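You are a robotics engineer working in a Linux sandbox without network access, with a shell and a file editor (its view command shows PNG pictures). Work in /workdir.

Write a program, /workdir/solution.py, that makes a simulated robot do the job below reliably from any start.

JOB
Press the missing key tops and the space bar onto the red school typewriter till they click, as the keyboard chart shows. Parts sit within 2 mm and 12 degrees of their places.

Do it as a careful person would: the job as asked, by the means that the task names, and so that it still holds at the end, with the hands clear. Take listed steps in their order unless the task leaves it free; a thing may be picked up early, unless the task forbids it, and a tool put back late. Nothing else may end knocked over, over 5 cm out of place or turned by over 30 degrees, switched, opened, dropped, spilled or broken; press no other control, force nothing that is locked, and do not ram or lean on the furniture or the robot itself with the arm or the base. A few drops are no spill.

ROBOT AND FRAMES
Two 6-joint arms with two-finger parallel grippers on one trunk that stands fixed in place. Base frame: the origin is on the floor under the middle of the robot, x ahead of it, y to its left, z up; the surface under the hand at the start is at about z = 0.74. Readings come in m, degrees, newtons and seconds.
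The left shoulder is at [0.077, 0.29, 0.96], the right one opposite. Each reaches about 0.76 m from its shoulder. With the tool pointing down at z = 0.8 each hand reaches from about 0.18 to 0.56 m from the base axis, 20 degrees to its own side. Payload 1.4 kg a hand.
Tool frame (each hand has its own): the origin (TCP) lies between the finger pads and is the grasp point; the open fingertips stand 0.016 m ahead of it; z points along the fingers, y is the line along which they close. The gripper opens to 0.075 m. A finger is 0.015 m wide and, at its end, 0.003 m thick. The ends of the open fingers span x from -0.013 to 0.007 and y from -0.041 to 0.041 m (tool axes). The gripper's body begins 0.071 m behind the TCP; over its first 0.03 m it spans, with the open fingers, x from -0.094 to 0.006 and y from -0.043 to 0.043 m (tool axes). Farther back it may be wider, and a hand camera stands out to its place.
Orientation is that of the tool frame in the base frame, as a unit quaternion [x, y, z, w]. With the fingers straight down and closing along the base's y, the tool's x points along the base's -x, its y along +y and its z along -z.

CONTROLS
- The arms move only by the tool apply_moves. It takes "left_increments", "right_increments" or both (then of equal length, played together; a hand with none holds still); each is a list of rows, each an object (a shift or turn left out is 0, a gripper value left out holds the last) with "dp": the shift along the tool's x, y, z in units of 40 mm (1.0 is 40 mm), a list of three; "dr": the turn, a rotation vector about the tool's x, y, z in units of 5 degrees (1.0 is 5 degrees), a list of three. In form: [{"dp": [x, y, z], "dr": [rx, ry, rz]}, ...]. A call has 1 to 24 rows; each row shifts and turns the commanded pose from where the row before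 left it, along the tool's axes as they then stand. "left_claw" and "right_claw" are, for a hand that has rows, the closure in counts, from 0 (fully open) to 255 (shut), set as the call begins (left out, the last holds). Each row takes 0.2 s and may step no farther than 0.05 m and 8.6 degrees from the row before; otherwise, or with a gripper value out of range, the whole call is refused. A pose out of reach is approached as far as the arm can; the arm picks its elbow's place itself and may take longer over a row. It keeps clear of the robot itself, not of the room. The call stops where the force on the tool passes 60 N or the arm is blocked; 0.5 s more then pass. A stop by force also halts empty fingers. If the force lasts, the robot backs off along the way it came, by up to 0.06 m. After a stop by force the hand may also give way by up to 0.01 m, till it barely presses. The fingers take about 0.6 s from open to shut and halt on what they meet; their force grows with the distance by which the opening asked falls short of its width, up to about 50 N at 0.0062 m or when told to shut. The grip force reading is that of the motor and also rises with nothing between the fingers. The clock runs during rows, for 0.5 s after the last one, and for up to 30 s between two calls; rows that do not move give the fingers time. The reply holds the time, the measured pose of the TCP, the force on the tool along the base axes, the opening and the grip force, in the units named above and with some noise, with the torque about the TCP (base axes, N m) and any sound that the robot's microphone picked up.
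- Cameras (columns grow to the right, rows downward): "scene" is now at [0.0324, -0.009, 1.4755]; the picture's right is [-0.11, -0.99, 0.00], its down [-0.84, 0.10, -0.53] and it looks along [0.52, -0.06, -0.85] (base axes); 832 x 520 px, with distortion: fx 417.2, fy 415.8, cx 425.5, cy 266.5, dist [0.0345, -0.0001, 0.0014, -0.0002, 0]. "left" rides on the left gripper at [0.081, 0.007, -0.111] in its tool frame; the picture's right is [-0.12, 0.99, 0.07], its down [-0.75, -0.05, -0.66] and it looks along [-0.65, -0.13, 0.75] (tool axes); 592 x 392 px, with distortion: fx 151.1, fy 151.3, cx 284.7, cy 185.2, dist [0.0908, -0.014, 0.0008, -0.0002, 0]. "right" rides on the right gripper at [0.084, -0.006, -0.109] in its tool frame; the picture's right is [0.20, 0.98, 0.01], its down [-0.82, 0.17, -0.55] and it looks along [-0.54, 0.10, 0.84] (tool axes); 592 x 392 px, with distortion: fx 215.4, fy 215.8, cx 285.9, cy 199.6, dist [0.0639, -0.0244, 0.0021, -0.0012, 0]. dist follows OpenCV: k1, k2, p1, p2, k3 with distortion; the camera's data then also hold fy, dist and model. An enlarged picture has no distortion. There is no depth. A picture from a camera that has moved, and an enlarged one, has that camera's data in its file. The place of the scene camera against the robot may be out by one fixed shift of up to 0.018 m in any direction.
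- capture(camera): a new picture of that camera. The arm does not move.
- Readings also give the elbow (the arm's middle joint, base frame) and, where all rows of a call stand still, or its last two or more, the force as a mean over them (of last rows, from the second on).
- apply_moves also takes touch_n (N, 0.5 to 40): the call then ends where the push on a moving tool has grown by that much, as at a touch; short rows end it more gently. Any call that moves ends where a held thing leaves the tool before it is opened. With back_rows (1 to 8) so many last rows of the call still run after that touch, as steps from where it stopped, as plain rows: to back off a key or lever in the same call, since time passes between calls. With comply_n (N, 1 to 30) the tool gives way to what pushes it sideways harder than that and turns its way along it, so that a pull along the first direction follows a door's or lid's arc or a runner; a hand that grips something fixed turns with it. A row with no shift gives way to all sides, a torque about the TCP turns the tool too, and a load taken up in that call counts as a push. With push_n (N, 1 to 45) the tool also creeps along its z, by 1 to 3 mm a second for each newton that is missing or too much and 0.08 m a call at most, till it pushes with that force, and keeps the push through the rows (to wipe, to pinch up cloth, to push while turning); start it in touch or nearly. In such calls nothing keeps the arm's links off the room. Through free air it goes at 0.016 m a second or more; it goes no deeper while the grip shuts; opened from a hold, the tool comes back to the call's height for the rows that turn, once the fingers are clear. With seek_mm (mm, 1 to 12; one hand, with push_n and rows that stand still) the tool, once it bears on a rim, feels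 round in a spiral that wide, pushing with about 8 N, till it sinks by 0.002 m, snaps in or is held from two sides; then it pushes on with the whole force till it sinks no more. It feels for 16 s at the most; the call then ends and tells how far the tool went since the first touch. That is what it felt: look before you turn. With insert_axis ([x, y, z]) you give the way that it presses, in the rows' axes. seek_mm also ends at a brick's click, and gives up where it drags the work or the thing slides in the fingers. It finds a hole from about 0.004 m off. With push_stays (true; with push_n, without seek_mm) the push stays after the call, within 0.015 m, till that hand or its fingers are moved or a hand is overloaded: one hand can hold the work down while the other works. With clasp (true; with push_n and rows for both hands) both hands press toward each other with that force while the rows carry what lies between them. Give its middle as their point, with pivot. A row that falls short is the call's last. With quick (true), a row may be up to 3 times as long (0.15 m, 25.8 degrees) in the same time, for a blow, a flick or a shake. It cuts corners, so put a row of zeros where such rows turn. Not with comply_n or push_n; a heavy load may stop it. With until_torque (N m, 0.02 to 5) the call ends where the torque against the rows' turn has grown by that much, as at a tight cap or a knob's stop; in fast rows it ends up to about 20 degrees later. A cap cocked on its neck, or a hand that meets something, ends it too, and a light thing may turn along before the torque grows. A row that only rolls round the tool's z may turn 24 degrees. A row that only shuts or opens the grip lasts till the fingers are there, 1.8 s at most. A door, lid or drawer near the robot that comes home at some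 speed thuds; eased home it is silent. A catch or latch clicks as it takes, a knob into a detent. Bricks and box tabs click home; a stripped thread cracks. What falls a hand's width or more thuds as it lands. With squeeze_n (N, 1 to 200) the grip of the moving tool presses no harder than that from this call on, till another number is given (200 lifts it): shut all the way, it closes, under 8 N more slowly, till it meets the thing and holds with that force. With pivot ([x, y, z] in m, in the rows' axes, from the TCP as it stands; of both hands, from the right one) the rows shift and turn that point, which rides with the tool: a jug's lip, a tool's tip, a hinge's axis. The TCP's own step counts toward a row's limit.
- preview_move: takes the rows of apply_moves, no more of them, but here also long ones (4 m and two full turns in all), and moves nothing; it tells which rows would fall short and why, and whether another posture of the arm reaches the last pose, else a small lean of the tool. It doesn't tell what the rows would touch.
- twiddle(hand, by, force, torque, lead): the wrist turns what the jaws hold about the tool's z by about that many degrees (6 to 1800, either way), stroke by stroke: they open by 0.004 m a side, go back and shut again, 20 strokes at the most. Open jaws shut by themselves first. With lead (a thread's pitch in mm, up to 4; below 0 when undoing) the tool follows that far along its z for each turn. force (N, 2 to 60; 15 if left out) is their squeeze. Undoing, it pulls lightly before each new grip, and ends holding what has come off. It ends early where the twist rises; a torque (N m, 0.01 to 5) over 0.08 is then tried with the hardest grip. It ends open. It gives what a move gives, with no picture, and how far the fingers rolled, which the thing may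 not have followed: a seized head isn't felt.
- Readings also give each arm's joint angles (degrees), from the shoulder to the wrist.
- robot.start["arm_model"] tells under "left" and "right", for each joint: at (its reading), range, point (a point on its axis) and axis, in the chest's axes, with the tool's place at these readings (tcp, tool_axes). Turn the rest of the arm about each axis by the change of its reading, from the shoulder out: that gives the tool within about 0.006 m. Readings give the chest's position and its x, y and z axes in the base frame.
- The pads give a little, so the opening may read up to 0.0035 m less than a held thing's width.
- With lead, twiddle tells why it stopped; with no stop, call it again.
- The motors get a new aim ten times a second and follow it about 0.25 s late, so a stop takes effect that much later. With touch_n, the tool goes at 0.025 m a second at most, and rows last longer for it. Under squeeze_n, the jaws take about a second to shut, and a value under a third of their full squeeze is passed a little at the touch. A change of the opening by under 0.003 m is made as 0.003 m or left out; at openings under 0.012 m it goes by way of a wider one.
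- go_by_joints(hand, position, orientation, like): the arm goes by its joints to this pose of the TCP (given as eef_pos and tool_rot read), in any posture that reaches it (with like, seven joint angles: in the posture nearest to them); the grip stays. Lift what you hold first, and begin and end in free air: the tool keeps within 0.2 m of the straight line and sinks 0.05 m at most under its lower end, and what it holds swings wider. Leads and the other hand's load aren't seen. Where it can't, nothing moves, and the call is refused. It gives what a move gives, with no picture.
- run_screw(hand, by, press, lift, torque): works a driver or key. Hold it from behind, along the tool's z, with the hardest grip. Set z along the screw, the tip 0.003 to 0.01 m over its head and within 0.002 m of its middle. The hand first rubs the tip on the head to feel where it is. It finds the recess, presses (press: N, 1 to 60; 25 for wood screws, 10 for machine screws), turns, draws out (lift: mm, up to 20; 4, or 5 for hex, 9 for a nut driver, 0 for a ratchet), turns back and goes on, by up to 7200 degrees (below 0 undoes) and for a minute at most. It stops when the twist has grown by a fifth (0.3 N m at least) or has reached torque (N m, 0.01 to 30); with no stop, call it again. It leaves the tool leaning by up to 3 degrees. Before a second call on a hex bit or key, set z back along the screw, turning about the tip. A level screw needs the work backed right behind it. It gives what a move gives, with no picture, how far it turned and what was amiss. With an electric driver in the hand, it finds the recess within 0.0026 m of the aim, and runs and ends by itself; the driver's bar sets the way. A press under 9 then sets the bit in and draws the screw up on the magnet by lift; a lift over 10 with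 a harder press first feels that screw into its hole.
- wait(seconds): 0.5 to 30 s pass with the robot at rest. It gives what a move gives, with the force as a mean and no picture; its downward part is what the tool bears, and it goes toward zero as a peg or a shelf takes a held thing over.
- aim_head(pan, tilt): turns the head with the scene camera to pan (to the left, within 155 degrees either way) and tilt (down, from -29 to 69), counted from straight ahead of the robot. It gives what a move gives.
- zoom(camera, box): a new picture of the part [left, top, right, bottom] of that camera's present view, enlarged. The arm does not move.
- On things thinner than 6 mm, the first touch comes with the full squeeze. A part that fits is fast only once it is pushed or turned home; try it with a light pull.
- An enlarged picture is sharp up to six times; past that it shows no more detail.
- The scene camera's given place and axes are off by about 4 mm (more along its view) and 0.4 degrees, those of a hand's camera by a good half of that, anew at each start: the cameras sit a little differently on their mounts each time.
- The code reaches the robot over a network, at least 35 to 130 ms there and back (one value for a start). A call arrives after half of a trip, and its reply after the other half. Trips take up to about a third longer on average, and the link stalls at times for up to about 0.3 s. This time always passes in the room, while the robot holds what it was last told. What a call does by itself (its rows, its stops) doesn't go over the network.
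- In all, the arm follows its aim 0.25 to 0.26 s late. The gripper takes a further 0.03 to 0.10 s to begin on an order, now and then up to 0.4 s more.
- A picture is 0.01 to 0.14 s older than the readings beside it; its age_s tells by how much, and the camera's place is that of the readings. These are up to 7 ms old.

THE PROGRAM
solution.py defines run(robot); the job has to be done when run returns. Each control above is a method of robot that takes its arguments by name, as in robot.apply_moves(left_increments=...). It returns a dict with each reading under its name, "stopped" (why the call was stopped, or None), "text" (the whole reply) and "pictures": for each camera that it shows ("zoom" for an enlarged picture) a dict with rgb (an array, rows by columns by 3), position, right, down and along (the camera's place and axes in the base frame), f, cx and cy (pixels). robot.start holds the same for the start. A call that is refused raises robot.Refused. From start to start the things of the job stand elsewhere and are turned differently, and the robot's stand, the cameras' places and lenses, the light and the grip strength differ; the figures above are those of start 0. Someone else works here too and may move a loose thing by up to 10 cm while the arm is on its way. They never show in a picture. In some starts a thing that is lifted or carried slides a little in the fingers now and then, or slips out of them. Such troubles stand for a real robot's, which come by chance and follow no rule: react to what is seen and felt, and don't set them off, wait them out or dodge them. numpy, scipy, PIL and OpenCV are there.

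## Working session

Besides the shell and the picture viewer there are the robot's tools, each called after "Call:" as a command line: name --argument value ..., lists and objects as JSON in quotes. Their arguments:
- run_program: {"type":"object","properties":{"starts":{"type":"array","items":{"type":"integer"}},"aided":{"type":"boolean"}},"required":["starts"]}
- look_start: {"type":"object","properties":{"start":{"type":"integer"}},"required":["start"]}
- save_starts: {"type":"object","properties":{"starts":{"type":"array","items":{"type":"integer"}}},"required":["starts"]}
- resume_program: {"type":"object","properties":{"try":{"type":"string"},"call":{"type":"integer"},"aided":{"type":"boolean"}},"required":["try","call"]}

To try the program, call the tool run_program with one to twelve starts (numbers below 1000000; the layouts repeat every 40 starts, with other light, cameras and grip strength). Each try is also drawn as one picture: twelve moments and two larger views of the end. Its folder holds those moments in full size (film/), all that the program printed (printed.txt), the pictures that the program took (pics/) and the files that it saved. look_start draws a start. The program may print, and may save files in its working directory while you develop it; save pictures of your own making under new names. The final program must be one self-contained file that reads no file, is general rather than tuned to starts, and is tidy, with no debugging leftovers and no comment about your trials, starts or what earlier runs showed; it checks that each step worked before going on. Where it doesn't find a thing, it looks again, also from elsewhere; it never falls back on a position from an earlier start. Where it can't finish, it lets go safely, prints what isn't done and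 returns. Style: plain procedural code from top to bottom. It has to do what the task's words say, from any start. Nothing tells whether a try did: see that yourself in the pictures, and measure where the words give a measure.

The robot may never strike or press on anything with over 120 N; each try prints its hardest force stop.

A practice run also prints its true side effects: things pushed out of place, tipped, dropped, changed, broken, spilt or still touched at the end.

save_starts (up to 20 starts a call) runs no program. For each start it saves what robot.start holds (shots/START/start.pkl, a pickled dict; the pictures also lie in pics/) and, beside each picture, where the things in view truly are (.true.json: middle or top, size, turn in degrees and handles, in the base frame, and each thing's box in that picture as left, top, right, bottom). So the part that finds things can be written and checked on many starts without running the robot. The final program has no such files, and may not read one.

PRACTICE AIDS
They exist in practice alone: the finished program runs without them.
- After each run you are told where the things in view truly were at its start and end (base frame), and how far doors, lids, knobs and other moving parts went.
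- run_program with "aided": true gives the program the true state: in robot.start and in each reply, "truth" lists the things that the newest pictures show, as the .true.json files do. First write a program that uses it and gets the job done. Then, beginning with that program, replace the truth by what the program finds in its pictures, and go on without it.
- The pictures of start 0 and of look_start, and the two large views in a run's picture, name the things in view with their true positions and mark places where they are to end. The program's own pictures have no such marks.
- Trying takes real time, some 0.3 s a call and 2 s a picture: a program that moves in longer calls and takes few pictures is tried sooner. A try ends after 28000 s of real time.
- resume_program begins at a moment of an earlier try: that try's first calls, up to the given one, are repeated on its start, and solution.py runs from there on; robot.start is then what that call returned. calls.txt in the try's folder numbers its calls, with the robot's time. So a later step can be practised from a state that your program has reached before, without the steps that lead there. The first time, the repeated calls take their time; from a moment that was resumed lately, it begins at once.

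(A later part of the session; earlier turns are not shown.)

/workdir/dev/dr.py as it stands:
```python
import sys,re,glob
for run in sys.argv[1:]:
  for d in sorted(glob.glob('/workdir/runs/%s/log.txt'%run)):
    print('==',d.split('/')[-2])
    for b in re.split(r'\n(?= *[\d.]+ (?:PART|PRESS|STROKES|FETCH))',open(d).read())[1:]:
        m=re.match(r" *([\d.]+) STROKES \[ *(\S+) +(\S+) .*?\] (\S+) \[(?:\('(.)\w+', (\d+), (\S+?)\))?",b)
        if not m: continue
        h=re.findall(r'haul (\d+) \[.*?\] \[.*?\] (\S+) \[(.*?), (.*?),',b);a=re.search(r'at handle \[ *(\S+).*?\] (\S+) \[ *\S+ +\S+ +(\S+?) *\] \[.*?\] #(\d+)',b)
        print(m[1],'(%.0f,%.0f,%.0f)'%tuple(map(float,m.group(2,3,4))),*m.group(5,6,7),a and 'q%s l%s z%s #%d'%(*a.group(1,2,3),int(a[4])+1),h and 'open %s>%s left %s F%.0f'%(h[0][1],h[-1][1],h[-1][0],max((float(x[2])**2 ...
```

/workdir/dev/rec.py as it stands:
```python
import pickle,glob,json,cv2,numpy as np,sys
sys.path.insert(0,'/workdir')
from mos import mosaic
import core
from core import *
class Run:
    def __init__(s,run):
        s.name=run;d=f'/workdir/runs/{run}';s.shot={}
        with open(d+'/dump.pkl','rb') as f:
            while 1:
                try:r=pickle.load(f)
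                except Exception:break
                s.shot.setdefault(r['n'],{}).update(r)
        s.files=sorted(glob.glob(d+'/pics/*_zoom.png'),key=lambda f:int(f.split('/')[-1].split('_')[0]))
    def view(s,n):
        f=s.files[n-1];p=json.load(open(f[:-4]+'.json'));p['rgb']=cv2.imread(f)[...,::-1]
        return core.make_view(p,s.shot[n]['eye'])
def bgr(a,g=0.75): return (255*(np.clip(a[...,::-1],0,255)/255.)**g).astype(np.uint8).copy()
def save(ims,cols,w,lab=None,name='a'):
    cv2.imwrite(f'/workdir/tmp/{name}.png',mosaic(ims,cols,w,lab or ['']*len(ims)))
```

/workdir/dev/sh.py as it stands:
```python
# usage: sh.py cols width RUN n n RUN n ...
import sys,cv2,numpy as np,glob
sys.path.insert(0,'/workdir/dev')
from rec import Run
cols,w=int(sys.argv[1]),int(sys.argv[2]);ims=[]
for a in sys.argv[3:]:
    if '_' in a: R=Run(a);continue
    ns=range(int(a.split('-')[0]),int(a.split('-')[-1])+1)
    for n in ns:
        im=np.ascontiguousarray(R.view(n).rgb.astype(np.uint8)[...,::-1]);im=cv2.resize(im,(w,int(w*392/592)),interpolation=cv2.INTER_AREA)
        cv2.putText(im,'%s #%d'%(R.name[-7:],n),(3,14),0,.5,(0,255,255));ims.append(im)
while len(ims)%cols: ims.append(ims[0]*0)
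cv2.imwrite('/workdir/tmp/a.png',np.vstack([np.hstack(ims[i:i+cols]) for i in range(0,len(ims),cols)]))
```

Call:
run_program --starts '[73,139,136,120,124,125,127,130,131,132,133,134]' --aided true

```text
start 73: the program ran to its end; ended at 1463 s after 1511 calls; force stops 0; side effects: none; picture: runs/039_start73/film.png
truly, at the start (base frame, m): red school typewriter middle [0.608, 0.033, 0.809], turned 103.0 degrees; space bar middle [0.428, -0.315, 0.756], turned -89.0 degrees; letter a key top middle [0.305, -0.318, 0.755], turned -89.0 degrees; letter s key top middle [0.37, 0.325, 0.755], turned -89.0 degrees; letter d key top middle [0.289, 0.276, 0.755], turned -89.0 degrees; letter f key top middle [0.347, -0.364, 0.755], turned -89.0 degrees; letter g key top middle [0.331, 0.23, 0.755], turned -89.0 degrees; letter h key top middle [0.306, -0.365, 0.755], turned -89.0 degrees; letter j key top middle [0.346, -0.317, 0.755], turned -89.0 degrees; letter k key top middle [0.372, 0.231, 0.755], turned -89.0 degrees; letter l key top middle [0.329, 0.324, 0.755], turned -89.0 degrees; letter z key top middle [0.29, 0.229, 0.755], turned -89.0 degrees; letter x key top middle [0.387, -0.316, 0.755], turned -89.0 degrees; letter c key top middle [0.345, -0.27, 0.755], turned -89.0 degrees; letter v key top middle [0.288, 0.323, 0.755], turned -89.0 degrees; letter b key top middle [0.386, -0.269, 0.755], turned -89.0 degrees
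truly, at the end (base frame, m): red school typewriter middle [0.366, -0.009, 0.809], turned 177.0 degrees; space bar middle [0.428, -0.315, 0.756], turned -89.0 degrees; letter a key top middle [0.305, -0.318, 0.755], turned -89.0 degrees; letter s key top middle [0.37, 0.325, 0.755], turned -89.0 degrees; letter d key top middle [0.289, 0.276, 0.755], turned -89.0 degrees; letter f key top middle [0.347, -0.364, 0.755], turned -89.0 degrees; letter g key top middle [0.331, 0.23, 0.755], turned -89.0 degrees; letter h key top middle [0.306, -0.365, 0.755], turned -89.0 degrees; letter j key top middle [0.346, -0.317, 0.755], turned -89.0 degrees; letter k key top middle [0.372, 0.231, 0.755], turned -89.0 degrees; letter l key top middle [0.329, 0.324, 0.755], turned -89.0 degrees; letter z key top middle [0.29, 0.229, 0.755], turned -89.0 degrees; letter x key top middle [0.387, -0.316, 0.755], turned -89.0 degrees; letter c key top middle [0.345, -0.27, 0.755], turned -89.0 degrees; letter v key top middle [0.288, 0.323, 0.755], turned -89.0 degrees; letter b key top middle [0.386, -0.269, 0.755], turned -89.0 degrees
Not fitted: space bar (the hand did not get there)
Not fitted: SHIFT (the hand did not get there)
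Not fitted: M (the hand did not get there)
Not fitted: N (the hand did not get there)
Not fitted: B (the hand did not get there)
Not fitted: V (the hand did not get there)
Not fitted: C (the hand did not get there)
Not fitted: X (the hand did not get there)
Not fitted: Z (the hand did not get there)
Not fitted: SHIFT (the hand did not get there)
Not fitted: L (the hand did not get there)
Not fitted: K (the hand did not get there)
Not fitted: J (the hand did not get there)
Not fitted: H (the hand did not get there)
Not fitted: G (the hand did not get there)
Not fitted: F (the hand did not get there)
Not fitted: D (the hand did not get there)
Not fitted: S (the hand did not get there)
Not fitted: A (the hand did not get there)

start 139: the program ran to its end; ended at 1317 s after 1202 calls; force stops 0; side effects: none; picture: runs/039_start139/film.png
truly, at the start (base frame, m): red school typewriter middle [0.685, -0.008, 0.818], turned 69.0 degrees; space bar middle [0.421, -0.38, 0.765], turned 89.0 degrees; letter a key top middle [0.298, -0.378, 0.764], turned -91.0 degrees; letter s key top middle [0.483, 0.231, 0.764], turned -102.0 degrees; letter d key top middle [0.393, 0.202, 0.764], turned -102.0 degrees; letter f key top middle [0.338, -0.425, 0.764], turned -91.0 degrees; letter g key top middle [0.423, 0.148, 0.764], turned -102.0 degrees; letter h key top middle [0.297, -0.424, 0.764], turned -91.0 degrees; letter j key top middle [0.339, -0.378, 0.764], turned -91.0 degrees; letter k key top middle [0.463, 0.139, 0.764], turned -102.0 degrees; letter l key top middle [0.443, 0.239, 0.764], turned -102.0 degrees; letter z key top middle [0.383, 0.156, 0.764], turned -102.0 degrees; letter x key top middle [0.38, -0.379, 0.764], turned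 -91.0 degrees; letter c key top middle [0.34, -0.332, 0.764], turned -91.0 degrees; letter v key top middle [0.403, 0.248, 0.764], turned -102.0 degrees; letter b key top middle [0.381, -0.332, 0.764], turned -91.0 degrees
truly, at the end (base frame, m): red school typewriter middle [0.516, -0.025, 0.818], turned -81.0 degrees; space bar middle [0.399, -0.059, 0.778], turned 99.0 degrees; letter a key top middle [0.422, 0.031, 0.79], turned -81.0 degrees; letter s key top middle [0.425, 0.014, 0.79], turned -81.0 degrees; letter d key top middle [0.428, -0.004, 0.79], turned -81.0 degrees; letter f key top middle [0.431, -0.022, 0.79], turned -81.0 degrees; letter g key top middle [0.434, -0.039, 0.79], turned -80.0 degrees; letter h key top middle [0.437, -0.057, 0.79], turned -80.0 degrees; letter j key top middle [0.44, -0.074, 0.79], turned -81.0 degrees; letter k key top middle [0.442, -0.092, 0.79], turned -81.0 degrees; letter l key top middle [0.445, -0.109, 0.79], turned -81.0 degrees; letter z key top middle [0.406, 0.022, 0.781], turned -81.0 degrees; letter x key top middle [0.408, 0.004, 0.781], turned -81.0 degrees; letter c key top middle [0.411, -0.014, 0.781], turned -81.0 degrees; letter v key top middle [0.414, -0.031, 0.781], turned -80.0 degrees; letter b key top middle [0.417, -0.049, 0.781], turned -81.0 degrees

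start 136: the program ran to its end; ended at 1155 s after 1015 calls; force stops 0; side effects: none; picture: runs/039_start136/film.png
truly, at the start (base frame, m): red school typewriter middle [0.69, 0.064, 0.814], turned -180.0 degrees; space bar middle [0.581, -0.265, 0.76], turned -94.0 degrees; letter a key top middle [0.458, -0.256, 0.76], turned -94.0 degrees; letter s key top middle [0.526, 0.384, 0.76], turned -100.0 degrees; letter d key top middle [0.437, 0.353, 0.76], turned -100.0 degrees; letter f key top middle [0.496, -0.305, 0.76], turned -94.0 degrees; letter g key top middle [0.47, 0.299, 0.76], turned -100.0 degrees; letter h key top middle [0.455, -0.302, 0.76], turned -94.0 degrees; letter j key top middle [0.499, -0.259, 0.76], turned -94.0 degrees; letter k key top middle [0.51, 0.292, 0.76], turned -100.0 degrees; letter l key top middle [0.486, 0.392, 0.76], turned -100.0 degrees; letter z key top middle [0.429, 0.306, 0.76], turned -100.0 degrees; letter x key top middle [0.54, -0.262, 0.76], turned -94.0 degrees; letter c key top middle [0.503, -0.212, 0.76], turned -94.0 degrees; letter v key top middle [0.445, 0.399, 0.76], turned -100.0 degrees; letter b key top middle [0.544, -0.215, 0.76], turned -94.0 degrees
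truly, at the end (base frame, m): red school typewriter middle [0.538, 0.004, 0.814], turned -95.0 degrees; space bar middle [0.416, -0.001, 0.773], turned -95.0 degrees; letter a key top middle [0.461, 0.081, 0.785], turned -96.0 degrees; letter s key top middle [0.46, 0.064, 0.785], turned -95.0 degrees; letter d key top middle [0.458, 0.046, 0.785], turned -95.0 degrees; letter f key top middle [0.457, 0.028, 0.785], turned -94.0 degrees; letter g key top middle [0.455, 0.01, 0.785], turned -96.0 degrees; letter h key top middle [0.453, -0.008, 0.785], turned -94.0 degrees; letter j key top middle [0.452, -0.025, 0.785], turned -96.0 degrees; letter k key top middle [0.45, -0.043, 0.785], turned -95.0 degrees; letter l key top middle [0.449, -0.061, 0.785], turned -97.0 degrees; letter z key top middle [0.443, 0.077, 0.776], turned -95.0 degrees; letter x key top middle [0.441, 0.059, 0.776], turned -94.0 degrees; letter c key top middle [0.439, 0.041, 0.776], turned -95.0 degrees; letter v key top middle [0.438, 0.023, 0.776], turned -95.0 degrees; letter b key top middle [0.436, 0.004, 0.776], turned -93.0 degrees

start 120: the program ran to its end; ended at 837 s after 763 calls; force stops 0; side effects: none; picture: runs/039_start120/film.png
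truly, at the start (base frame, m): red school typewriter middle [0.537, -0.037, 0.816], turned -87.0 degrees; space bar middle [0.507, -0.298, 0.762], turned -87.0 degrees; letter a key top middle [0.383, -0.304, 0.761], turned -87.0 degrees; letter s key top middle [0.452, 0.314, 0.761], turned -89.0 degrees; letter d key top middle [0.37, 0.265, 0.761], turned -89.0 degrees; letter f key top middle [0.426, -0.349, 0.761], turned -87.0 degrees; letter g key top middle [0.413, 0.218, 0.761], turned -89.0 degrees; letter h key top middle [0.385, -0.351, 0.761], turned -87.0 degrees; letter j key top middle [0.424, -0.302, 0.761], turned -87.0 degrees; letter k key top middle [0.454, 0.219, 0.761], turned -89.0 degrees; letter l key top middle [0.411, 0.313, 0.761], turned -89.0 degrees; letter z key top middle [0.371, 0.217, 0.761], turned -89.0 degrees; letter x key top middle [0.465, -0.3, 0.761], turned -87.0 degrees; letter c key top middle [0.422, -0.255, 0.761], turned -87.0 degrees; letter v key top middle [0.369, 0.312, 0.761], turned -89.0 degrees; letter b key top middle [0.463, -0.253, 0.761], turned -87.0 degrees
truly, at the end (base frame, m): red school typewriter middle [0.537, -0.038, 0.816], turned -87.0 degrees; space bar middle [0.416, -0.061, 0.775], turned 94.0 degrees; letter a key top middle [0.448, 0.028, 0.787], turned -86.0 degrees; letter s key top middle [0.449, 0.01, 0.787], turned -87.0 degrees; letter d key top middle [0.45, -0.008, 0.787], turned -87.0 degrees; letter f key top middle [0.451, -0.026, 0.787], turned -86.0 degrees; letter g key top middle [0.452, -0.044, 0.787], turned -86.0 degrees; letter h key top middle [0.454, -0.062, 0.787], turned -87.0 degrees; letter j key top middle [0.455, -0.08, 0.787], turned -87.0 degrees;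 letter k key top middle [0.456, -0.098, 0.787], turned -87.0 degrees; letter l key top middle [0.457, -0.116, 0.787], turned -87.0 degrees; letter z key top middle [0.43, 0.021, 0.778], turned -87.0 degrees; letter x key top middle [0.431, 0.003, 0.778], turned -89.0 degrees; letter c key top middle [0.432, -0.016, 0.778], turned -86.0 degrees; letter v key top middle [0.433, -0.034, 0.778], turned -87.0 degrees; letter b key top middle [0.434, -0.052, 0.778], turned -86.0 degrees

start 124: the program ran to its end; ended at 841 s after 806 calls; force stops 0; side effects: none; picture: runs/039_start124/film.png
truly, at the start (base frame, m): red school typewriter middle [0.527, -0.079, 0.805], turned -100.0 degrees; space bar middle [0.428, -0.373, 0.752], turned 98.0 degrees; letter a key top middle [0.309, -0.391, 0.752], turned -82.0 degrees; letter s key top middle [0.489, 0.208, 0.752], turned -107.0 degrees; letter d key top middle [0.398, 0.188, 0.752], turned -107.0 degrees; letter f key top middle [0.355, -0.431, 0.752], turned -82.0 degrees; letter g key top middle [0.423, 0.132, 0.752], turned -107.0 degrees; letter h key top middle [0.316, -0.437, 0.752], turned -82.0 degrees; letter j key top middle [0.349, -0.385, 0.752], turned -82.0 degrees; letter k key top middle [0.461, 0.12, 0.752], turned -107.0 degrees; letter l key top middle [0.45, 0.22, 0.752], turned -107.0 degrees; letter z key top middle [0.384, 0.144, 0.752], turned -107.0 degrees; letter x key top middle [0.388, -0.379, 0.752], turned -82.0 degrees; letter c key top middle [0.342, -0.34, 0.752], turned -82.0 degrees; letter v key top middle [0.412, 0.232, 0.752], turned -107.0 degrees; letter b key top middle [0.382, -0.334, 0.752], turned -82.0 degrees
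truly, at the end (base frame, m): red school typewriter middle [0.527, -0.079, 0.805], turned -100.0 degrees; space bar middle [0.408, -0.072, 0.765], turned -100.0 degrees; letter a key top middle [0.459, 0.004, 0.777], turned -100.0 degrees; letter s key top middle [0.456, -0.013, 0.777], turned -100.0 degrees; letter d key top middle [0.453, -0.03, 0.777], turned -101.0 degrees; letter f key top middle [0.45, -0.047, 0.777], turned -100.0 degrees; letter g key top middle [0.446, -0.065, 0.777], turned -101.0 degrees; letter h key top middle [0.443, -0.082, 0.777], turned -100.0 degrees; letter j key top middle [0.44, -0.099, 0.777], turned -100.0 degrees; letter k key top middle [0.437, -0.116, 0.777], turned -99.0 degrees; letter l key top middle [0.434, -0.134, 0.777], turned -100.0 degrees; letter z key top middle [0.44, 0.002, 0.768], turned -100.0 degrees; letter x key top middle [0.437, -0.016, 0.768], turned -101.0 degrees; letter c key top middle [0.434, -0.033, 0.768], turned -100.0 degrees; letter v key top middle [0.431, -0.051, 0.768], turned -100.0 degrees; letter b key top middle [0.427, -0.069, 0.768], turned -101.0 degrees

start 125: the program ran to its end; ended at 773 s after 692 calls; force stops 0; side effects: none; picture: runs/039_start125/film.png
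truly, at the start (base frame, m): red school typewriter middle [0.544, -0.013, 0.817], turned -92.0 degrees; space bar middle [0.507, -0.308, 0.765], turned 94.0 degrees; letter a key top middle [0.388, -0.317, 0.765], turned -86.0 degrees; letter s key top middle [0.456, 0.327, 0.765], turned -85.0 degrees; letter d key top middle [0.381, 0.274, 0.765], turned -85.0 degrees; letter f key top middle [0.431, -0.359, 0.765], turned -86.0 degrees; letter g key top middle [0.425, 0.232, 0.765], turned -85.0 degrees; letter h key top middle [0.392, -0.362, 0.765], turned -86.0 degrees; letter j key top middle [0.428, -0.314, 0.765], turned -86.0 degrees; letter k key top middle [0.465, 0.236, 0.765], turned -85.0 degrees; letter l key top middle [0.417, 0.323, 0.765], turned -85.0 degrees; letter z key top middle [0.386, 0.229, 0.765], turned -85.0 degrees; letter x key top middle [0.467, -0.311, 0.765], turned -86.0 degrees; letter c key top middle [0.424, -0.269, 0.765], turned -86.0 degrees; letter v key top middle [0.377, 0.319, 0.765], turned -85.0 degrees; letter b key top middle [0.464, -0.265, 0.765], turned -86.0 degrees
truly, at the end (base frame, m): red school typewriter middle [0.544, -0.013, 0.817], turned -91.0 degrees; space bar middle [0.426, -0.025, 0.778], turned 88.0 degrees; letter a key top middle [0.464, 0.057, 0.789], turned -91.0 degrees; letter s key top middle [0.464, 0.04, 0.789], turned -91.0 degrees; letter d key top middle [0.463, 0.022, 0.789], turned -91.0 degrees; letter f key top middle [0.463, 0.005, 0.789], turned -92.0 degrees; letter g key top middle [0.463, -0.012, 0.789], turned -92.0 degrees; letter h key top middle [0.462, -0.029, 0.789], turned -94.0 degrees; letter j key top middle [0.462, -0.047, 0.789], turned -91.0 degrees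; letter k key top middle [0.461, -0.064, 0.789], turned -90.0 degrees; letter l key top middle [0.461, -0.081, 0.789], turned -92.0 degrees; letter z key top middle [0.447, 0.052, 0.781], turned -91.0 degrees; letter x key top middle [0.446, 0.034, 0.781], turned -91.0 degrees; letter c key top middle [0.446, 0.016, 0.781], turned -91.0 degrees; letter v key top middle [0.445, -0.001, 0.781], turned -91.0 degrees; letter b key top middle [0.445, -0.019, 0.781], turned -91.0 degrees

start 127: the program ran to its end; ended at 837 s after 768 calls; force stops 0; side effects: none; picture: runs/039_start127/film.png
truly, at the start (base frame, m): red school typewriter middle [0.483, 0.03, 0.809], turned -105.0 degrees; space bar middle [0.437, -0.269, 0.756], turned -94.0 degrees; letter a key top middle [0.315, -0.262, 0.756], turned -94.0 degrees; letter s key top middle [0.422, 0.334, 0.756], turned -95.0 degrees; letter d key top middle [0.336, 0.295, 0.756], turned -95.0 degrees; letter f key top middle [0.353, -0.311, 0.756], turned -94.0 degrees; letter g key top middle [0.373, 0.245, 0.756], turned -95.0 degrees; letter h key top middle [0.312, -0.308, 0.756], turned -94.0 degrees; letter j key top middle [0.356, -0.264, 0.756], turned -94.0 degrees; letter k key top middle [0.413, 0.242, 0.756], turned -95.0 degrees; letter l key top middle [0.381, 0.338, 0.756], turned -95.0 degrees; letter z key top middle [0.332, 0.249, 0.756], turned -95.0 degrees; letter x key top middle [0.397, -0.267, 0.756], turned -94.0 degrees; letter c key top middle [0.359, -0.218, 0.756], turned -94.0 degrees; letter v key top middle [0.34, 0.342, 0.756], turned -95.0 degrees; letter b key top middle [0.4, -0.22, 0.756], turned -94.0 degrees
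truly, at the end (base frame, m): red school typewriter middle [0.483, 0.03, 0.809], turned -105.0 degrees; space bar middle [0.363, 0.046, 0.77], turned -105.0 degrees; letter a key top middle [0.421, 0.119, 0.781], turned -105.0 degrees; letter s key top middle [0.416, 0.102, 0.781], turned -105.0 degrees; letter d key top middle [0.412, 0.085, 0.781], turned -104.0 degrees; letter f key top middle [0.407, 0.068, 0.781], turned -105.0 degrees; letter g key top middle [0.403, 0.051, 0.781], turned -104.0 degrees; letter h key top middle [0.398, 0.034, 0.781], turned -104.0 degrees; letter j key top middle [0.394, 0.017, 0.781], turned -104.0 degrees; letter k key top middle [0.389, -0.001, 0.781], turned -105.0 degrees; letter l key top middle [0.385, -0.018, 0.781], turned -105.0 degrees; letter z key top middle [0.402, 0.118, 0.772], turned -104.0 degrees; letter x key top middle [0.397, 0.101, 0.772], turned -105.0 degrees; letter c key top middle [0.393, 0.083, 0.772], turned -104.0 degrees; letter v key top middle [0.388, 0.066, 0.772], turned -104.0 degrees; letter b key top middle [0.383, 0.048, 0.772], turned -105.0 degrees

start 130: the program ran to its end; ended at 1296 s after 1281 calls; force stops 0; side effects: top a on the floor; picture: runs/039_start130/film.png
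truly, at the start (base frame, m): red school typewriter middle [0.606, 0.053, 0.821], turned -95.0 degrees; space bar middle [0.562, -0.209, 0.769], turned 106.0 degrees; letter a key top middle [0.448, -0.241, 0.769], turned -74.0 degrees; letter s key top middle [0.549, 0.439, 0.769], turned -96.0 degrees; letter d key top middle [0.465, 0.401, 0.769], turned -96.0 degrees; letter f key top middle [0.498, -0.274, 0.769], turned -74.0 degrees; letter g key top middle [0.5, 0.352, 0.769], turned -96.0 degrees; letter h key top middle [0.46, -0.285, 0.769], turned -74.0 degrees; letter j key top middle [0.486, -0.231, 0.769], turned -74.0 degrees; letter k key top middle [0.54, 0.348, 0.769], turned -96.0 degrees; letter l key top middle [0.509, 0.442, 0.769], turned -96.0 degrees; letter z key top middle [0.461, 0.356, 0.769], turned -96.0 degrees; letter x key top middle [0.524, -0.22, 0.769], turned -74.0 degrees; letter c key top middle [0.474, -0.187, 0.769], turned -74.0 degrees; letter v key top middle [0.47, 0.446, 0.769], turned -96.0 degrees; letter b key top middle [0.512, -0.176, 0.769], turned -74.0 degrees
truly, at the end (base frame, m): red school typewriter middle [0.602, 0.05, 0.821], turned -93.0 degrees; space bar middle [0.484, 0.041, 0.782], turned -93.0 degrees; letter a key top middle [0.038, 1.244, 0.014], turned 119.0 degrees; letter s key top middle [0.524, 0.105, 0.793], turned -92.0 degrees; letter d key top middle [0.523, 0.088, 0.793], turned -93.0 degrees; letter f key top middle [0.522, 0.071, 0.793], turned -93.0 degrees; letter g key top middle [0.521, 0.054, 0.793], turned -93.0 degrees; letter h key top middle [0.52, 0.036, 0.793], turned -93.0 degrees; letter j key top middle [0.52, 0.019, 0.793], turned -93.0 degrees; letter k key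 top middle [0.519, 0.002, 0.793], turned -93.0 degrees; letter l key top middle [0.518, -0.015, 0.793], turned -93.0 degrees; letter z key top middle [0.507, 0.118, 0.785], turned -93.0 degrees; letter x key top middle [0.506, 0.1, 0.785], turned -93.0 degrees; letter c key top middle [0.505, 0.083, 0.785], turned -92.0 degrees; letter v key top middle [0.504, 0.065, 0.785], turned -93.0 degrees; letter b key top middle [0.503, 0.047, 0.785], turned -98.0 degrees
Not fitted: A (it fell and could not be picked up)

start 131: the program ran to its end; ended at 787 s after 783 calls; force stops 0; side effects: none; picture: runs/039_start131/film.png
truly, at the start (base frame, m): red school typewriter middle [0.507, -0.041, 0.807], turned -115.0 degrees; space bar middle [0.441, -0.335, 0.756], turned 79.0 degrees; letter a key top middle [0.326, -0.313, 0.756], turned -101.0 degrees; letter s key top middle [0.457, 0.258, 0.756], turned -107.0 degrees; letter d key top middle [0.369, 0.239, 0.756], turned -107.0 degrees; letter f key top middle [0.356, -0.364, 0.756], turned -101.0 degrees; letter g key top middle [0.394, 0.185, 0.756], turned -107.0 degrees; letter h key top middle [0.317, -0.357, 0.756], turned -101.0 degrees; letter j key top middle [0.364, -0.32, 0.756], turned -101.0 degrees; letter k key top middle [0.431, 0.173, 0.756], turned -107.0 degrees; letter l key top middle [0.42, 0.27, 0.756], turned -107.0 degrees; letter z key top middle [0.356, 0.196, 0.756], turned -107.0 degrees; letter x key top middle [0.402, -0.328, 0.756], turned -101.0 degrees; letter c key top middle [0.372, -0.277, 0.756], turned -101.0 degrees; letter v key top middle [0.383, 0.282, 0.756], turned -107.0 degrees; letter b key top middle [0.411, -0.284, 0.756], turned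 -101.0 degrees
truly, at the end (base frame, m): red school typewriter middle [0.508, -0.04, 0.807], turned -115.0 degrees; space bar middle [0.397, -0.005, 0.769], turned 65.0 degrees; letter a key top middle [0.464, 0.054, 0.78], turned -115.0 degrees; letter s key top middle [0.457, 0.039, 0.78], turned -114.0 degrees; letter d key top middle [0.449, 0.024, 0.78], turned -115.0 degrees; letter f key top middle [0.442, 0.008, 0.78], turned -115.0 degrees; letter g key top middle [0.435, -0.007, 0.78], turned -115.0 degrees; letter h key top middle [0.428, -0.023, 0.78], turned -115.0 degrees; letter j key top middle [0.421, -0.038, 0.78], turned -115.0 degrees; letter k key top middle [0.414, -0.053, 0.78], turned -115.0 degrees; letter l key top middle [0.406, -0.069, 0.78], turned -115.0 degrees; letter z key top middle [0.446, 0.057, 0.772], turned -115.0 degrees; letter x key top middle [0.438, 0.041, 0.772], turned -119.0 degrees; letter c key top middle [0.431, 0.025, 0.772], turned -117.0 degrees; letter v key top middle [0.424, 0.009, 0.772], turned -115.0 degrees; letter b key top middle [0.416, -0.006, 0.772], turned -114.0 degrees

start 132: the program ran to its end; ended at 875 s after 760 calls; force stops 0; side effects: none; picture: runs/039_start132/film.png
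truly, at the start (base frame, m): red school typewriter middle [0.601, 0.027, 0.823], turned -82.0 degrees; space bar middle [0.573, -0.285, 0.769], turned 65.0 degrees; letter a key top middle [0.46, -0.233, 0.768], turned -115.0 degrees; letter s key top middle [0.527, 0.388, 0.768], turned -75.0 degrees; letter d key top middle [0.459, 0.321, 0.768], turned -75.0 degrees; letter f key top middle [0.478, -0.294, 0.768], turned -115.0 degrees; letter g key top middle [0.511, 0.286, 0.768], turned -75.0 degrees; letter h key top middle [0.441, -0.276, 0.768], turned -115.0 degrees; letter j key top middle [0.498, -0.251, 0.768], turned -115.0 degrees; letter k key top middle [0.551, 0.296, 0.768], turned -75.0 degrees; letter l key top middle [0.487, 0.377, 0.768], turned -75.0 degrees; letter z key top middle [0.471, 0.275, 0.768], turned -75.0 degrees; letter x key top middle [0.536, -0.268, 0.768], turned -115.0 degrees; letter c key top middle [0.518, -0.207, 0.768], turned -115.0 degrees; letter v key top middle [0.447, 0.367, 0.768], turned -75.0 degrees; letter b key top middle [0.555, -0.225, 0.768], turned -115.0 degrees
truly, at the end (base frame, m): red school typewriter middle [0.601, 0.027, 0.823], turned -82.0 degrees; space bar middle [0.481, -0.005, 0.782], turned 98.0 degrees; letter a key top middle [0.507, 0.086, 0.794], turned -82.0 degrees; letter s key top middle [0.51, 0.068, 0.794], turned -82.0 degrees; letter d key top middle [0.512, 0.051, 0.794], turned -82.0 degrees; letter f key top middle [0.514, 0.033, 0.794], turned -82.0 degrees; letter g key top middle [0.517, 0.015, 0.794], turned -83.0 degrees; letter h key top middle [0.519, -0.003, 0.794], turned -82.0 degrees; letter j key top middle [0.522, -0.021, 0.794], turned -82.0 degrees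; letter k key top middle [0.524, -0.039, 0.794], turned -82.0 degrees; letter l key top middle [0.527, -0.057, 0.794], turned -83.0 degrees; letter z key top middle [0.49, 0.078, 0.785], turned -83.0 degrees; letter x key top middle [0.492, 0.06, 0.785], turned -82.0 degrees; letter c key top middle [0.495, 0.041, 0.785], turned -82.0 degrees; letter v key top middle [0.497, 0.023, 0.785], turned -82.0 degrees; letter b key top middle [0.499, 0.005, 0.785], turned -82.0 degrees

start 133: the program ran to its end; ended at 933 s after 861 calls; force stops 0; side effects: none; picture: runs/039_start133/film.png
truly, at the start (base frame, m): red school typewriter middle [0.552, -0.025, 0.821], turned -106.0 degrees; space bar middle [0.562, -0.331, 0.768], turned -78.0 degrees; letter a key top middle [0.442, -0.357, 0.768], turned -78.0 degrees; letter s key top middle [0.465, 0.307, 0.768], turned -83.0 degrees; letter d key top middle [0.39, 0.251, 0.768], turned -83.0 degrees; letter f key top middle [0.492, -0.394, 0.768], turned -78.0 degrees; letter g key top middle [0.436, 0.209, 0.768], turned -83.0 degrees; letter h key top middle [0.452, -0.402, 0.768], turned -78.0 degrees; letter j key top middle [0.482, -0.348, 0.768], turned -78.0 degrees; letter k key top middle [0.476, 0.214, 0.768], turned -83.0 degrees; letter l key top middle [0.425, 0.302, 0.768], turned -83.0 degrees; letter z key top middle [0.395, 0.204, 0.768], turned -83.0 degrees; letter x key top middle [0.522, -0.34, 0.768], turned -78.0 degrees; letter c key top middle [0.472, -0.302, 0.768], turned -78.0 degrees; letter v key top middle [0.384, 0.297, 0.768], turned -83.0 degrees; letter b key top middle [0.512, -0.294, 0.768], turned -78.0 degrees
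truly, at the end (base frame, m): red school typewriter middle [0.552, -0.025, 0.821], turned -106.0 degrees; space bar middle [0.432, -0.007, 0.781], turned -106.0 degrees; letter a key top middle [0.491, 0.065, 0.793], turned -106.0 degrees; letter s key top middle [0.486, 0.048, 0.793], turned -106.0 degrees; letter d key top middle [0.481, 0.031, 0.793], turned -106.0 degrees; letter f key top middle [0.477, 0.014, 0.793], turned -106.0 degrees; letter g key top middle [0.472, -0.003, 0.793], turned -107.0 degrees; letter h key top middle [0.467, -0.021, 0.793], turned -104.0 degrees; letter j key top middle [0.463, -0.038, 0.793], turned -106.0 degrees; letter k key top middle [0.458, -0.055, 0.793], turned -106.0 degrees; letter l key top middle [0.453, -0.072, 0.793], turned -106.0 degrees; letter z key top middle [0.472, 0.064, 0.784], turned -105.0 degrees; letter x key top middle [0.467, 0.047, 0.784], turned -105.0 degrees; letter c key top middle [0.462, 0.029, 0.784], turned -105.0 degrees; letter v key top middle [0.457, 0.012, 0.784], turned -105.0 degrees; letter b key top middle [0.452, -0.006, 0.784], turned -105.0 degrees

start 134: the program ran to its end; ended at 1028 s after 900 calls; force stops 0; side effects: none; picture: runs/039_start134/film.png
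truly, at the start (base frame, m): red school typewriter middle [0.458, 0.035, 0.818], turned -180.0 degrees; space bar middle [0.481, -0.205, 0.764], turned -90.0 degrees; letter a key top middle [0.358, -0.205, 0.764], turned -90.0 degrees; letter s key top middle [0.51, 0.39, 0.764], turned -101.0 degrees; letter d key top middle [0.42, 0.359, 0.764], turned -101.0 degrees; letter f key top middle [0.399, -0.252, 0.764], turned -90.0 degrees; letter g key top middle [0.452, 0.305, 0.764], turned -101.0 degrees; letter h key top middle [0.358, -0.252, 0.764], turned -90.0 degrees; letter k key top middle [0.492, 0.297, 0.764], turned -101.0 degrees; letter l key top middle [0.47, 0.398, 0.764], turned -101.0 degrees; letter z key top middle [0.411, 0.313, 0.764], turned -101.0 degrees; letter c key top middle [0.399, -0.158, 0.764], turned -90.0 degrees; letter v key top middle [0.43, 0.406, 0.764], turned -101.0 degrees; letter b key top middle [0.44, -0.158, 0.764], turned -90.0 degrees; letter n key top middle [0.501, 0.344, 0.764], turned -101.0 degrees; letter m key top middle [0.358, -0.158, 0.764], turned -90.0 degrees
truly, at the end (base frame, m): red school typewriter middle [0.5, 0.023, 0.818], turned -103.0 degrees; space bar middle [0.378, 0.036, 0.778], turned -103.0 degrees; letter a key top middle [0.434, 0.112, 0.789], turned -103.0 degrees; letter s key top middle [0.43, 0.094, 0.789], turned -104.0 degrees; letter d key top middle [0.426, 0.077, 0.789], turned -103.0 degrees; letter f key top middle [0.422, 0.059, 0.789], turned -103.0 degrees; letter g key top middle [0.418, 0.042, 0.789], turned -102.0 degrees; letter h key top middle [0.414, 0.024, 0.789], turned -103.0 degrees; letter j key top middle [0.41, 0.007, 0.789], turned -104.0 degrees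; letter k key top middle [0.406, -0.01, 0.789], turned -103.0 degrees; letter l key top middle [0.402, -0.028, 0.789], turned -104.0 degrees; letter z key top middle [0.415, 0.11, 0.781], turned -104.0 degrees; letter x key top middle [0.411, 0.092, 0.781], turned -103.0 degrees; letter c key top middle [0.407, 0.074, 0.781], turned -105.0 degrees; letter v key top middle [0.403, 0.057, 0.781], turned -103.0 degrees; letter b key top middle [0.398, 0.039, 0.781], turned -103.0 degrees
```

```bash
cd /workdir; python3 dev/sm.py '039_*' | cut -c1-190; python3 dev/dr.py 039_start73 039_start139 039_start136 039_start134| cut -c1-200 | head -40
```

```text
== 039_start120 0.9736 drags 0 sp' SH M N B V C X Z SH L K J H G F D S A | 20x16 30x1 8x2
== 039_start124 0.9416 drags 0 sp' SH A' A M' N B V C X Z SH L K J H G F D S A | -x1 40x1 8x17
  788.3 PART A r q0 l28 #353-370 0:5.6 0:5.5 0:2.6  i0.98/0.05
== 039_start125 0.9592 drags 0 sp' SH M N B V C X Z SH L K J H G F D S A | -x1 8x18
== 039_start127 0.9596 drags 0 sp' SH M' N B V C X Z' SH L K J H' G F D' S A' | 8x19
== 039_start130 0.9367 drags 0 sp' SH M N A A B V C X X Z SH L K J H G F D S A | 20x6 8x12
  978.8 PRESS A l q0 l24 #432-434  it is no longer in its place i0.0/0.0 i0.44/-1.61 i0.4/2.14
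  983.9 FETCH A [526.03  #436-456 0.27 0.24 it fell and could not be picked up
  1014.9 FETCH A [518.76 #458-478 0.24 0.24 it fell and could not be picked up
  1046.7 FETCH A [520.67 #480-500 0.25 0.25 it fell and could not be picked up
  1075.1 FETCH A [534.14 #502-522 0.25 0.24 it fell and could not be picked up
  1105.5 FETCH A [533.58 #524-544 0.25 0.24 it fell and could not be picked up
  1135.8 FETCH A [534.41 #546-566 0.24 0.24 it fell and could not be picked up
== 039_start131 0.9277 drags 0 sp' SH M' N B V C X Z SH L K J H' G F D S A' | 8x19
== 039_start132 0.9875 drags 0 sp' SH M N B V C X Z SH L K J H G F D S A | 20x14 30x2 8x3
== 039_start133 0.9878 drags 0 sp' SH M N B V C X Z SH L K J H G F D S A | 20x2 40x1 8x16
== 039_start134 0.9741 drags 3 sp' SH M N B V C X Z SH L K J H G F D S A' | 20x1 8x18
  95.2 STROKES [568.28   #39-42  the knob to slide it by was not seen
  110.6 STROKES [567.61  #43-46  the knob to slide it by was not seen
  130.2 STROKES [567.08  #47-50  the knob to slide it by was not seen
  145.3 STROKES [568.75  #51-54  the knob to slide it by was not seen
  162.0 STROKES [568.54  #55-58  the knob to slide it by was not seen
== 039_start136 0.9800 drags 4 sp' SH M N B V C X Z SH L K J H G F D S' A | -x1 20x3 40x1 8x14
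  95.4 STROKES [593.18   #49-61  it could not be slid within reach
  932.8 PART S l q0 l28 #371-372  lost from sight i0.16/-0.88
  955.6 FETCH S [533.45  #385-425 0.38 0.4 1.11 1.1 
  1038.8 PART S l q-90 l10 #426-441 0:5.7 0:5.7 0:3.2  i0.96/-0.06
== 039_start139 0.9851 drags 8 sp' SH M' N B V C X Z SH L K J H' G F D S A' | -x1 20x1 8x17
  606.7 PART N l q0 l32 #234-235  the hand could not be brought to its place i0.97/-0.05
== 039_start73 0.9784 drags 9  | 
  78.6 STROKES [609.93   #80-83  the knob to slide it by was not seen
  151.3 STROKES [513.55  #97-106  it could not be slid within reach
  235.2 STROKES [491.22  #117-126  it could not be slid within reach
  276.2 STROKES [491.29  #127-136  it could not be slid within reach
  441.8 STROKES [362.64  #167-179  it could not be slid within reach
  481.4 STROKES [344.01  #180-185  the knob to slide it by was not seen
  497.5 STROKES [341.03  #186-189  the knob to slide it by was not seen
  518.6 PART space bar r q90 l25 #?-?  the hand did not get there
  576.2 PART SHIFT r q-90 l15 #?-?  the hand did not get there
== 039_start73
78.6 (610,33,104) l 10 37 None [] 0.78 0.76 0.82 [-52.64   0.26  92.67] 10.69 14.07 7.88 the knob to slide it by was not seen
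100.4 (606,41,104) l 9 33 q166.37 l30.0 z-0.19 #94 open 33.2>33.2 left 0 F17 0.78 0.75 0.75 [ 1.1  -0.54 -0.54] 0.44 1.1 0.68 
151.3 (514,64,140) l 2 -2 q14.55 l40.0 z0.33 #104 open 9.7>10.5 left 2 F19 it could not be slid within reach
192.6 (513,64,140) l 6 1 q13.37 l30.0 z0.54 #114 open 9.7>9.7 left 4 F31 
235.2 (491,41,142) l 4 -5 q14.55 l40.0 z-0.17 #124 open 9.7>11.3 left 3 F24 it could not be slid within reach
276.2 (491,40,141) l 4 -5 q13.37 l30.0 z0.06 #134 open 9.7>11.1 left 3 F30 it could not be slid within reach
316.6 (493,40,141) l 5 6 q12.02 l20.0 z-0.34 #144 open 9.7>9.7 left 2 F28 
357.8 (456,6,146) l 2 -2 q12.02 l20.0 z-0.32 #154 open 9.7>10.0 left 1 F25 
397.4 (454,-10,142) l 9 37 q12.02 l20.0 z1.02 #164 open 9.7>9.7 left 0 F16 
441.8 (363,-9,179) r 10 35 q165.02 l20.0 z-25.87 #177 [] 0.6 0.65 0.68 [-21.19   8.31   3.6 ] 4.51 3.36 1.3 it could not be slid within reach
481.4 (344,39,174) r 10 35 None [] 0.56 0.65 0.65 0.52 0.63 [-64.93  13.89  40.77] 15.31 26.24 14.01 the knob to slide it by was not seen
497.5 (341,39,175) l 9 31 None [] 0.59 0.63 0.62 [-133.87    6.8   172.48] 11.71 6.94 8.79 the knob to slide it by was not seen
518.6 (362,-7,178) None None None None [] 
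== 039_start139
93.8 (683,-2,68) r 7 -1 q-153.58 l65.0 z-1.5 #100 open 33.1>33.1 left 0 F17 0.79 0.76 0.78 [-4.95 -8.09 -8.52] 2.19 1.9 0.64 
142.9 (585,-92,61) r 9 -36 q-153.58 l65.0 z-2.03 #113 open 33.1>33.1 left 0 F22 0.78 0.8 0.79 [-7.92 -6.7  -5.26] 3.16 3.01 0.52 
193.3 (586,3,31) r 9 -34 q1.45 l40.0 z-0.29 #123 open 9.9>9.9 left 0 F20 
237.0 (523,-89,-1) r 4 15 q3.98 l20.0 z0.05 #133 open 9.9>10.3 left 0 F18 
277.8 (563,-109,15) l 10 -40 q-153.58 l65.0 z-4.87 #146 open 33.1>33.8 left 0 F23 0.71 0.72 0.72 [ 0.94 -4.24  6.21] 1.27 1.01 0.75 
335.6 (668,-48,-17) r 10 -42 q1.45 l40.0 z1.06 #156 open 9.9>10.6 left 0 F14 
386.9 (560,-35,-56) l 3 -6 q-153.58 l65.0 z-3.03 #169 open 33.1>33.1 left 0 F26 0.71 0.71 0.68 [-9.24 -2.74  1.7 ] 1.79 2.02 0.5 
435.6 (596,-80,-59) l 7 -26 q1.45 l40.0 z0.12 #179 open 9.5>9.9 left 0 F20 
476.0 (523,-41,-84) None None None None [] 
== 039_start136
48.8 (682,56,-178) l 9 37 q14.55 l40.0 z0.03 #46 open 9.6>9.6 left 0 F9 
95.4 (593,86,-142) r 5 20 q167.55 l40.0 z1.07 #59 [] 0.81 0.75 0.78 [-16.05  16.16 -13.09] 1.0 1.13 1.29 it could not be slid within reach
137.7 (584,134,-140) l 3 11 q12.02 l20.0 z0.87 #69 open 9.6>9.9 left 0 F7 
181.3 (593,61,-128) r 8 34 q14.55 l40.0 z-0.06 #79 open 9.6>9.9 left 0 F6 
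226.7 (543,31,-98) None None None None [] 
== 039_start134
41.1 (457,40,-176) r 7 13 q165.02 l20.0 z-1.5 #36 open 33.3>33.3 left 1 F22 0.76 0.76 0.79 [ 8.94 -2.87  0.08] 1.38 1.02 0.83 
95.2 (568,94,-168) r 9 37 None [] 0.86 0.77 0.78 [-56.44   1.53  71.89] 17.85 11.53 12.63 the knob to slide it by was not seen
110.6 (568,92,-169) r 7 28 None [] 0.73 0.91 0.78 [-23.93  11.83  93.02] 5.81 2.46 7.82 the knob to slide it by was not seen
130.2 (567,95,-168) r 9 37 None [] 0.75 0.78 0.84 [-71.79   9.47  97.18] 12.32 25.04 15.54 the knob to slide it by was not seen
145.3 (569,92,-168) r 9 37 None [] 0.76 0.74 0.83 [-33.61  28.05 126.21] 14.95 18.06 11.1 the knob to slide it by was not seen
162.0 (569,93,-168) r 9 37 None [] 0.83 0.77 0.79 [-54.75   1.56  69.44] 17.88 11.59 11.84 the knob to slide it by was not seen
182.3 (569,92,-168) r 8 33 q165.02 l20.0 z-1.77 #69 open 33.0>33.3 left 0 F20 0.78 0.81 0.8 [9.43 0.4  0.37] 1.8 1.76 0.41 
233.0 (623,63,-135) r 10 37 q14.55 l40.0 z-0.03 #79 open 9.8>9.8 left 0 F19 
278.2 (504,34,-99) None None None None [] 
```

```bash
cd /workdir; for s in 134 73 136; do grep -h "knob" runs/039_start$s/log.txt | grep -v SETB | sed -E 's/ +/ /g; s/^ ?[0-9.]+ knob //; s/ 0\. ?\]/]/' | tr '\n' ';' | cut -c1-900; echo; done; python3 dev/sh.py 4 400 039_start134 40-42 44 039_start73 81-83 171 039_start136 52-54 59
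```

```text
#27 0.76 [11.14 -3.2];#28 0.76 [ 7.84 -3.59];#29 0.79 [ 8.22 -2.24];off [ 8.94 -2.87 0.08] 1.38 1.02 0.83;#40 0.86 [-53.45 2.85];#41 0.77 [3.69 0.21];#42 0.78 [ 2.98 -3.32];off [-56.44 1.53 71.89] 17.85 11.53 12.63;#44 0.73 [2.88 0.96];#45 0.91 [ 7.15 49.94];#46 0.78 [ 0.22 -4.25];off [-23.93 11.83 93.02] 5.81 2.46 7.82;#48 0.75 [ 9.18 -0.57];#49 0.78 [ 6.57 -2.41];#50 0.84 [-33.21 53.5];off [-71.79 9.47 97.18] 12.32 25.04 15.54;#52 0.76 [-34.91 42.63];#53 0.74 [ 1.02 -0.61];#54 0.83 [-38.68 38.04];off [-33.61 28.05 126.21] 14.95 18.06 11.1;#56 0.83 [-52.32 3.68];#57 0.77 [ 3.54 -0.44];#58 0.79 [ 2.46 -4.44];off [-54.75 1.56 69.44] 17.88 11.59 11.84;#60 0.78 [12.64 0.31];#61 0.81 [ 7.48 -0.46];#62 0.8 [9.63 0.78];off [9.43 0.4 0.37] 1.8 1.76 0.41;

#81 0.78 [ 1.68 -0.07];#82 0.76 [-42.1 30.52];#83 0.82 [ 6.77 -0.82];off [-52.64 0.26 92.67] 10.69 14.07 7.88;#85 0.78 [ 0.15 -0.48];#86 0.75 [ 2.05 -0.71];#87 0.75 [-0.09 -0.38];off [ 1.1 -0.54 -0.54] 0.44 1.1 0.68;#168 0.6 [-23.07 10.6];#169 0.65 [-12.18 8.1];#170 0.68 [-16.49 6.94];off [-21.19 8.31 3.6 ] 4.51 3.36 1.3;#181 0.56 [-48.31 23.81];#182 0.65 [-39.59 7.69];#183 0.65 [-25.7 50.1];#184 0.52 [-41.94 5.86];#185 0.63 [-43.72 5.3];off [-64.93 13.89 40.77] 15.31 26.24 14.01;#187 0.59 [-3.26 41.11];#188 0.63 [-54.4 -12.44];#189 0.62 [-35. 12.71];off [-133.87 6.8 172.48] 11.71 6.94 8.79;

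#50 0.81 [-21.85 17.72];#51 0.75 [-22.37 13.74];#52 0.78 [-21.78 17.57];off [-16.05 16.16 -13.09] 1.0 1.13 1.29;
```

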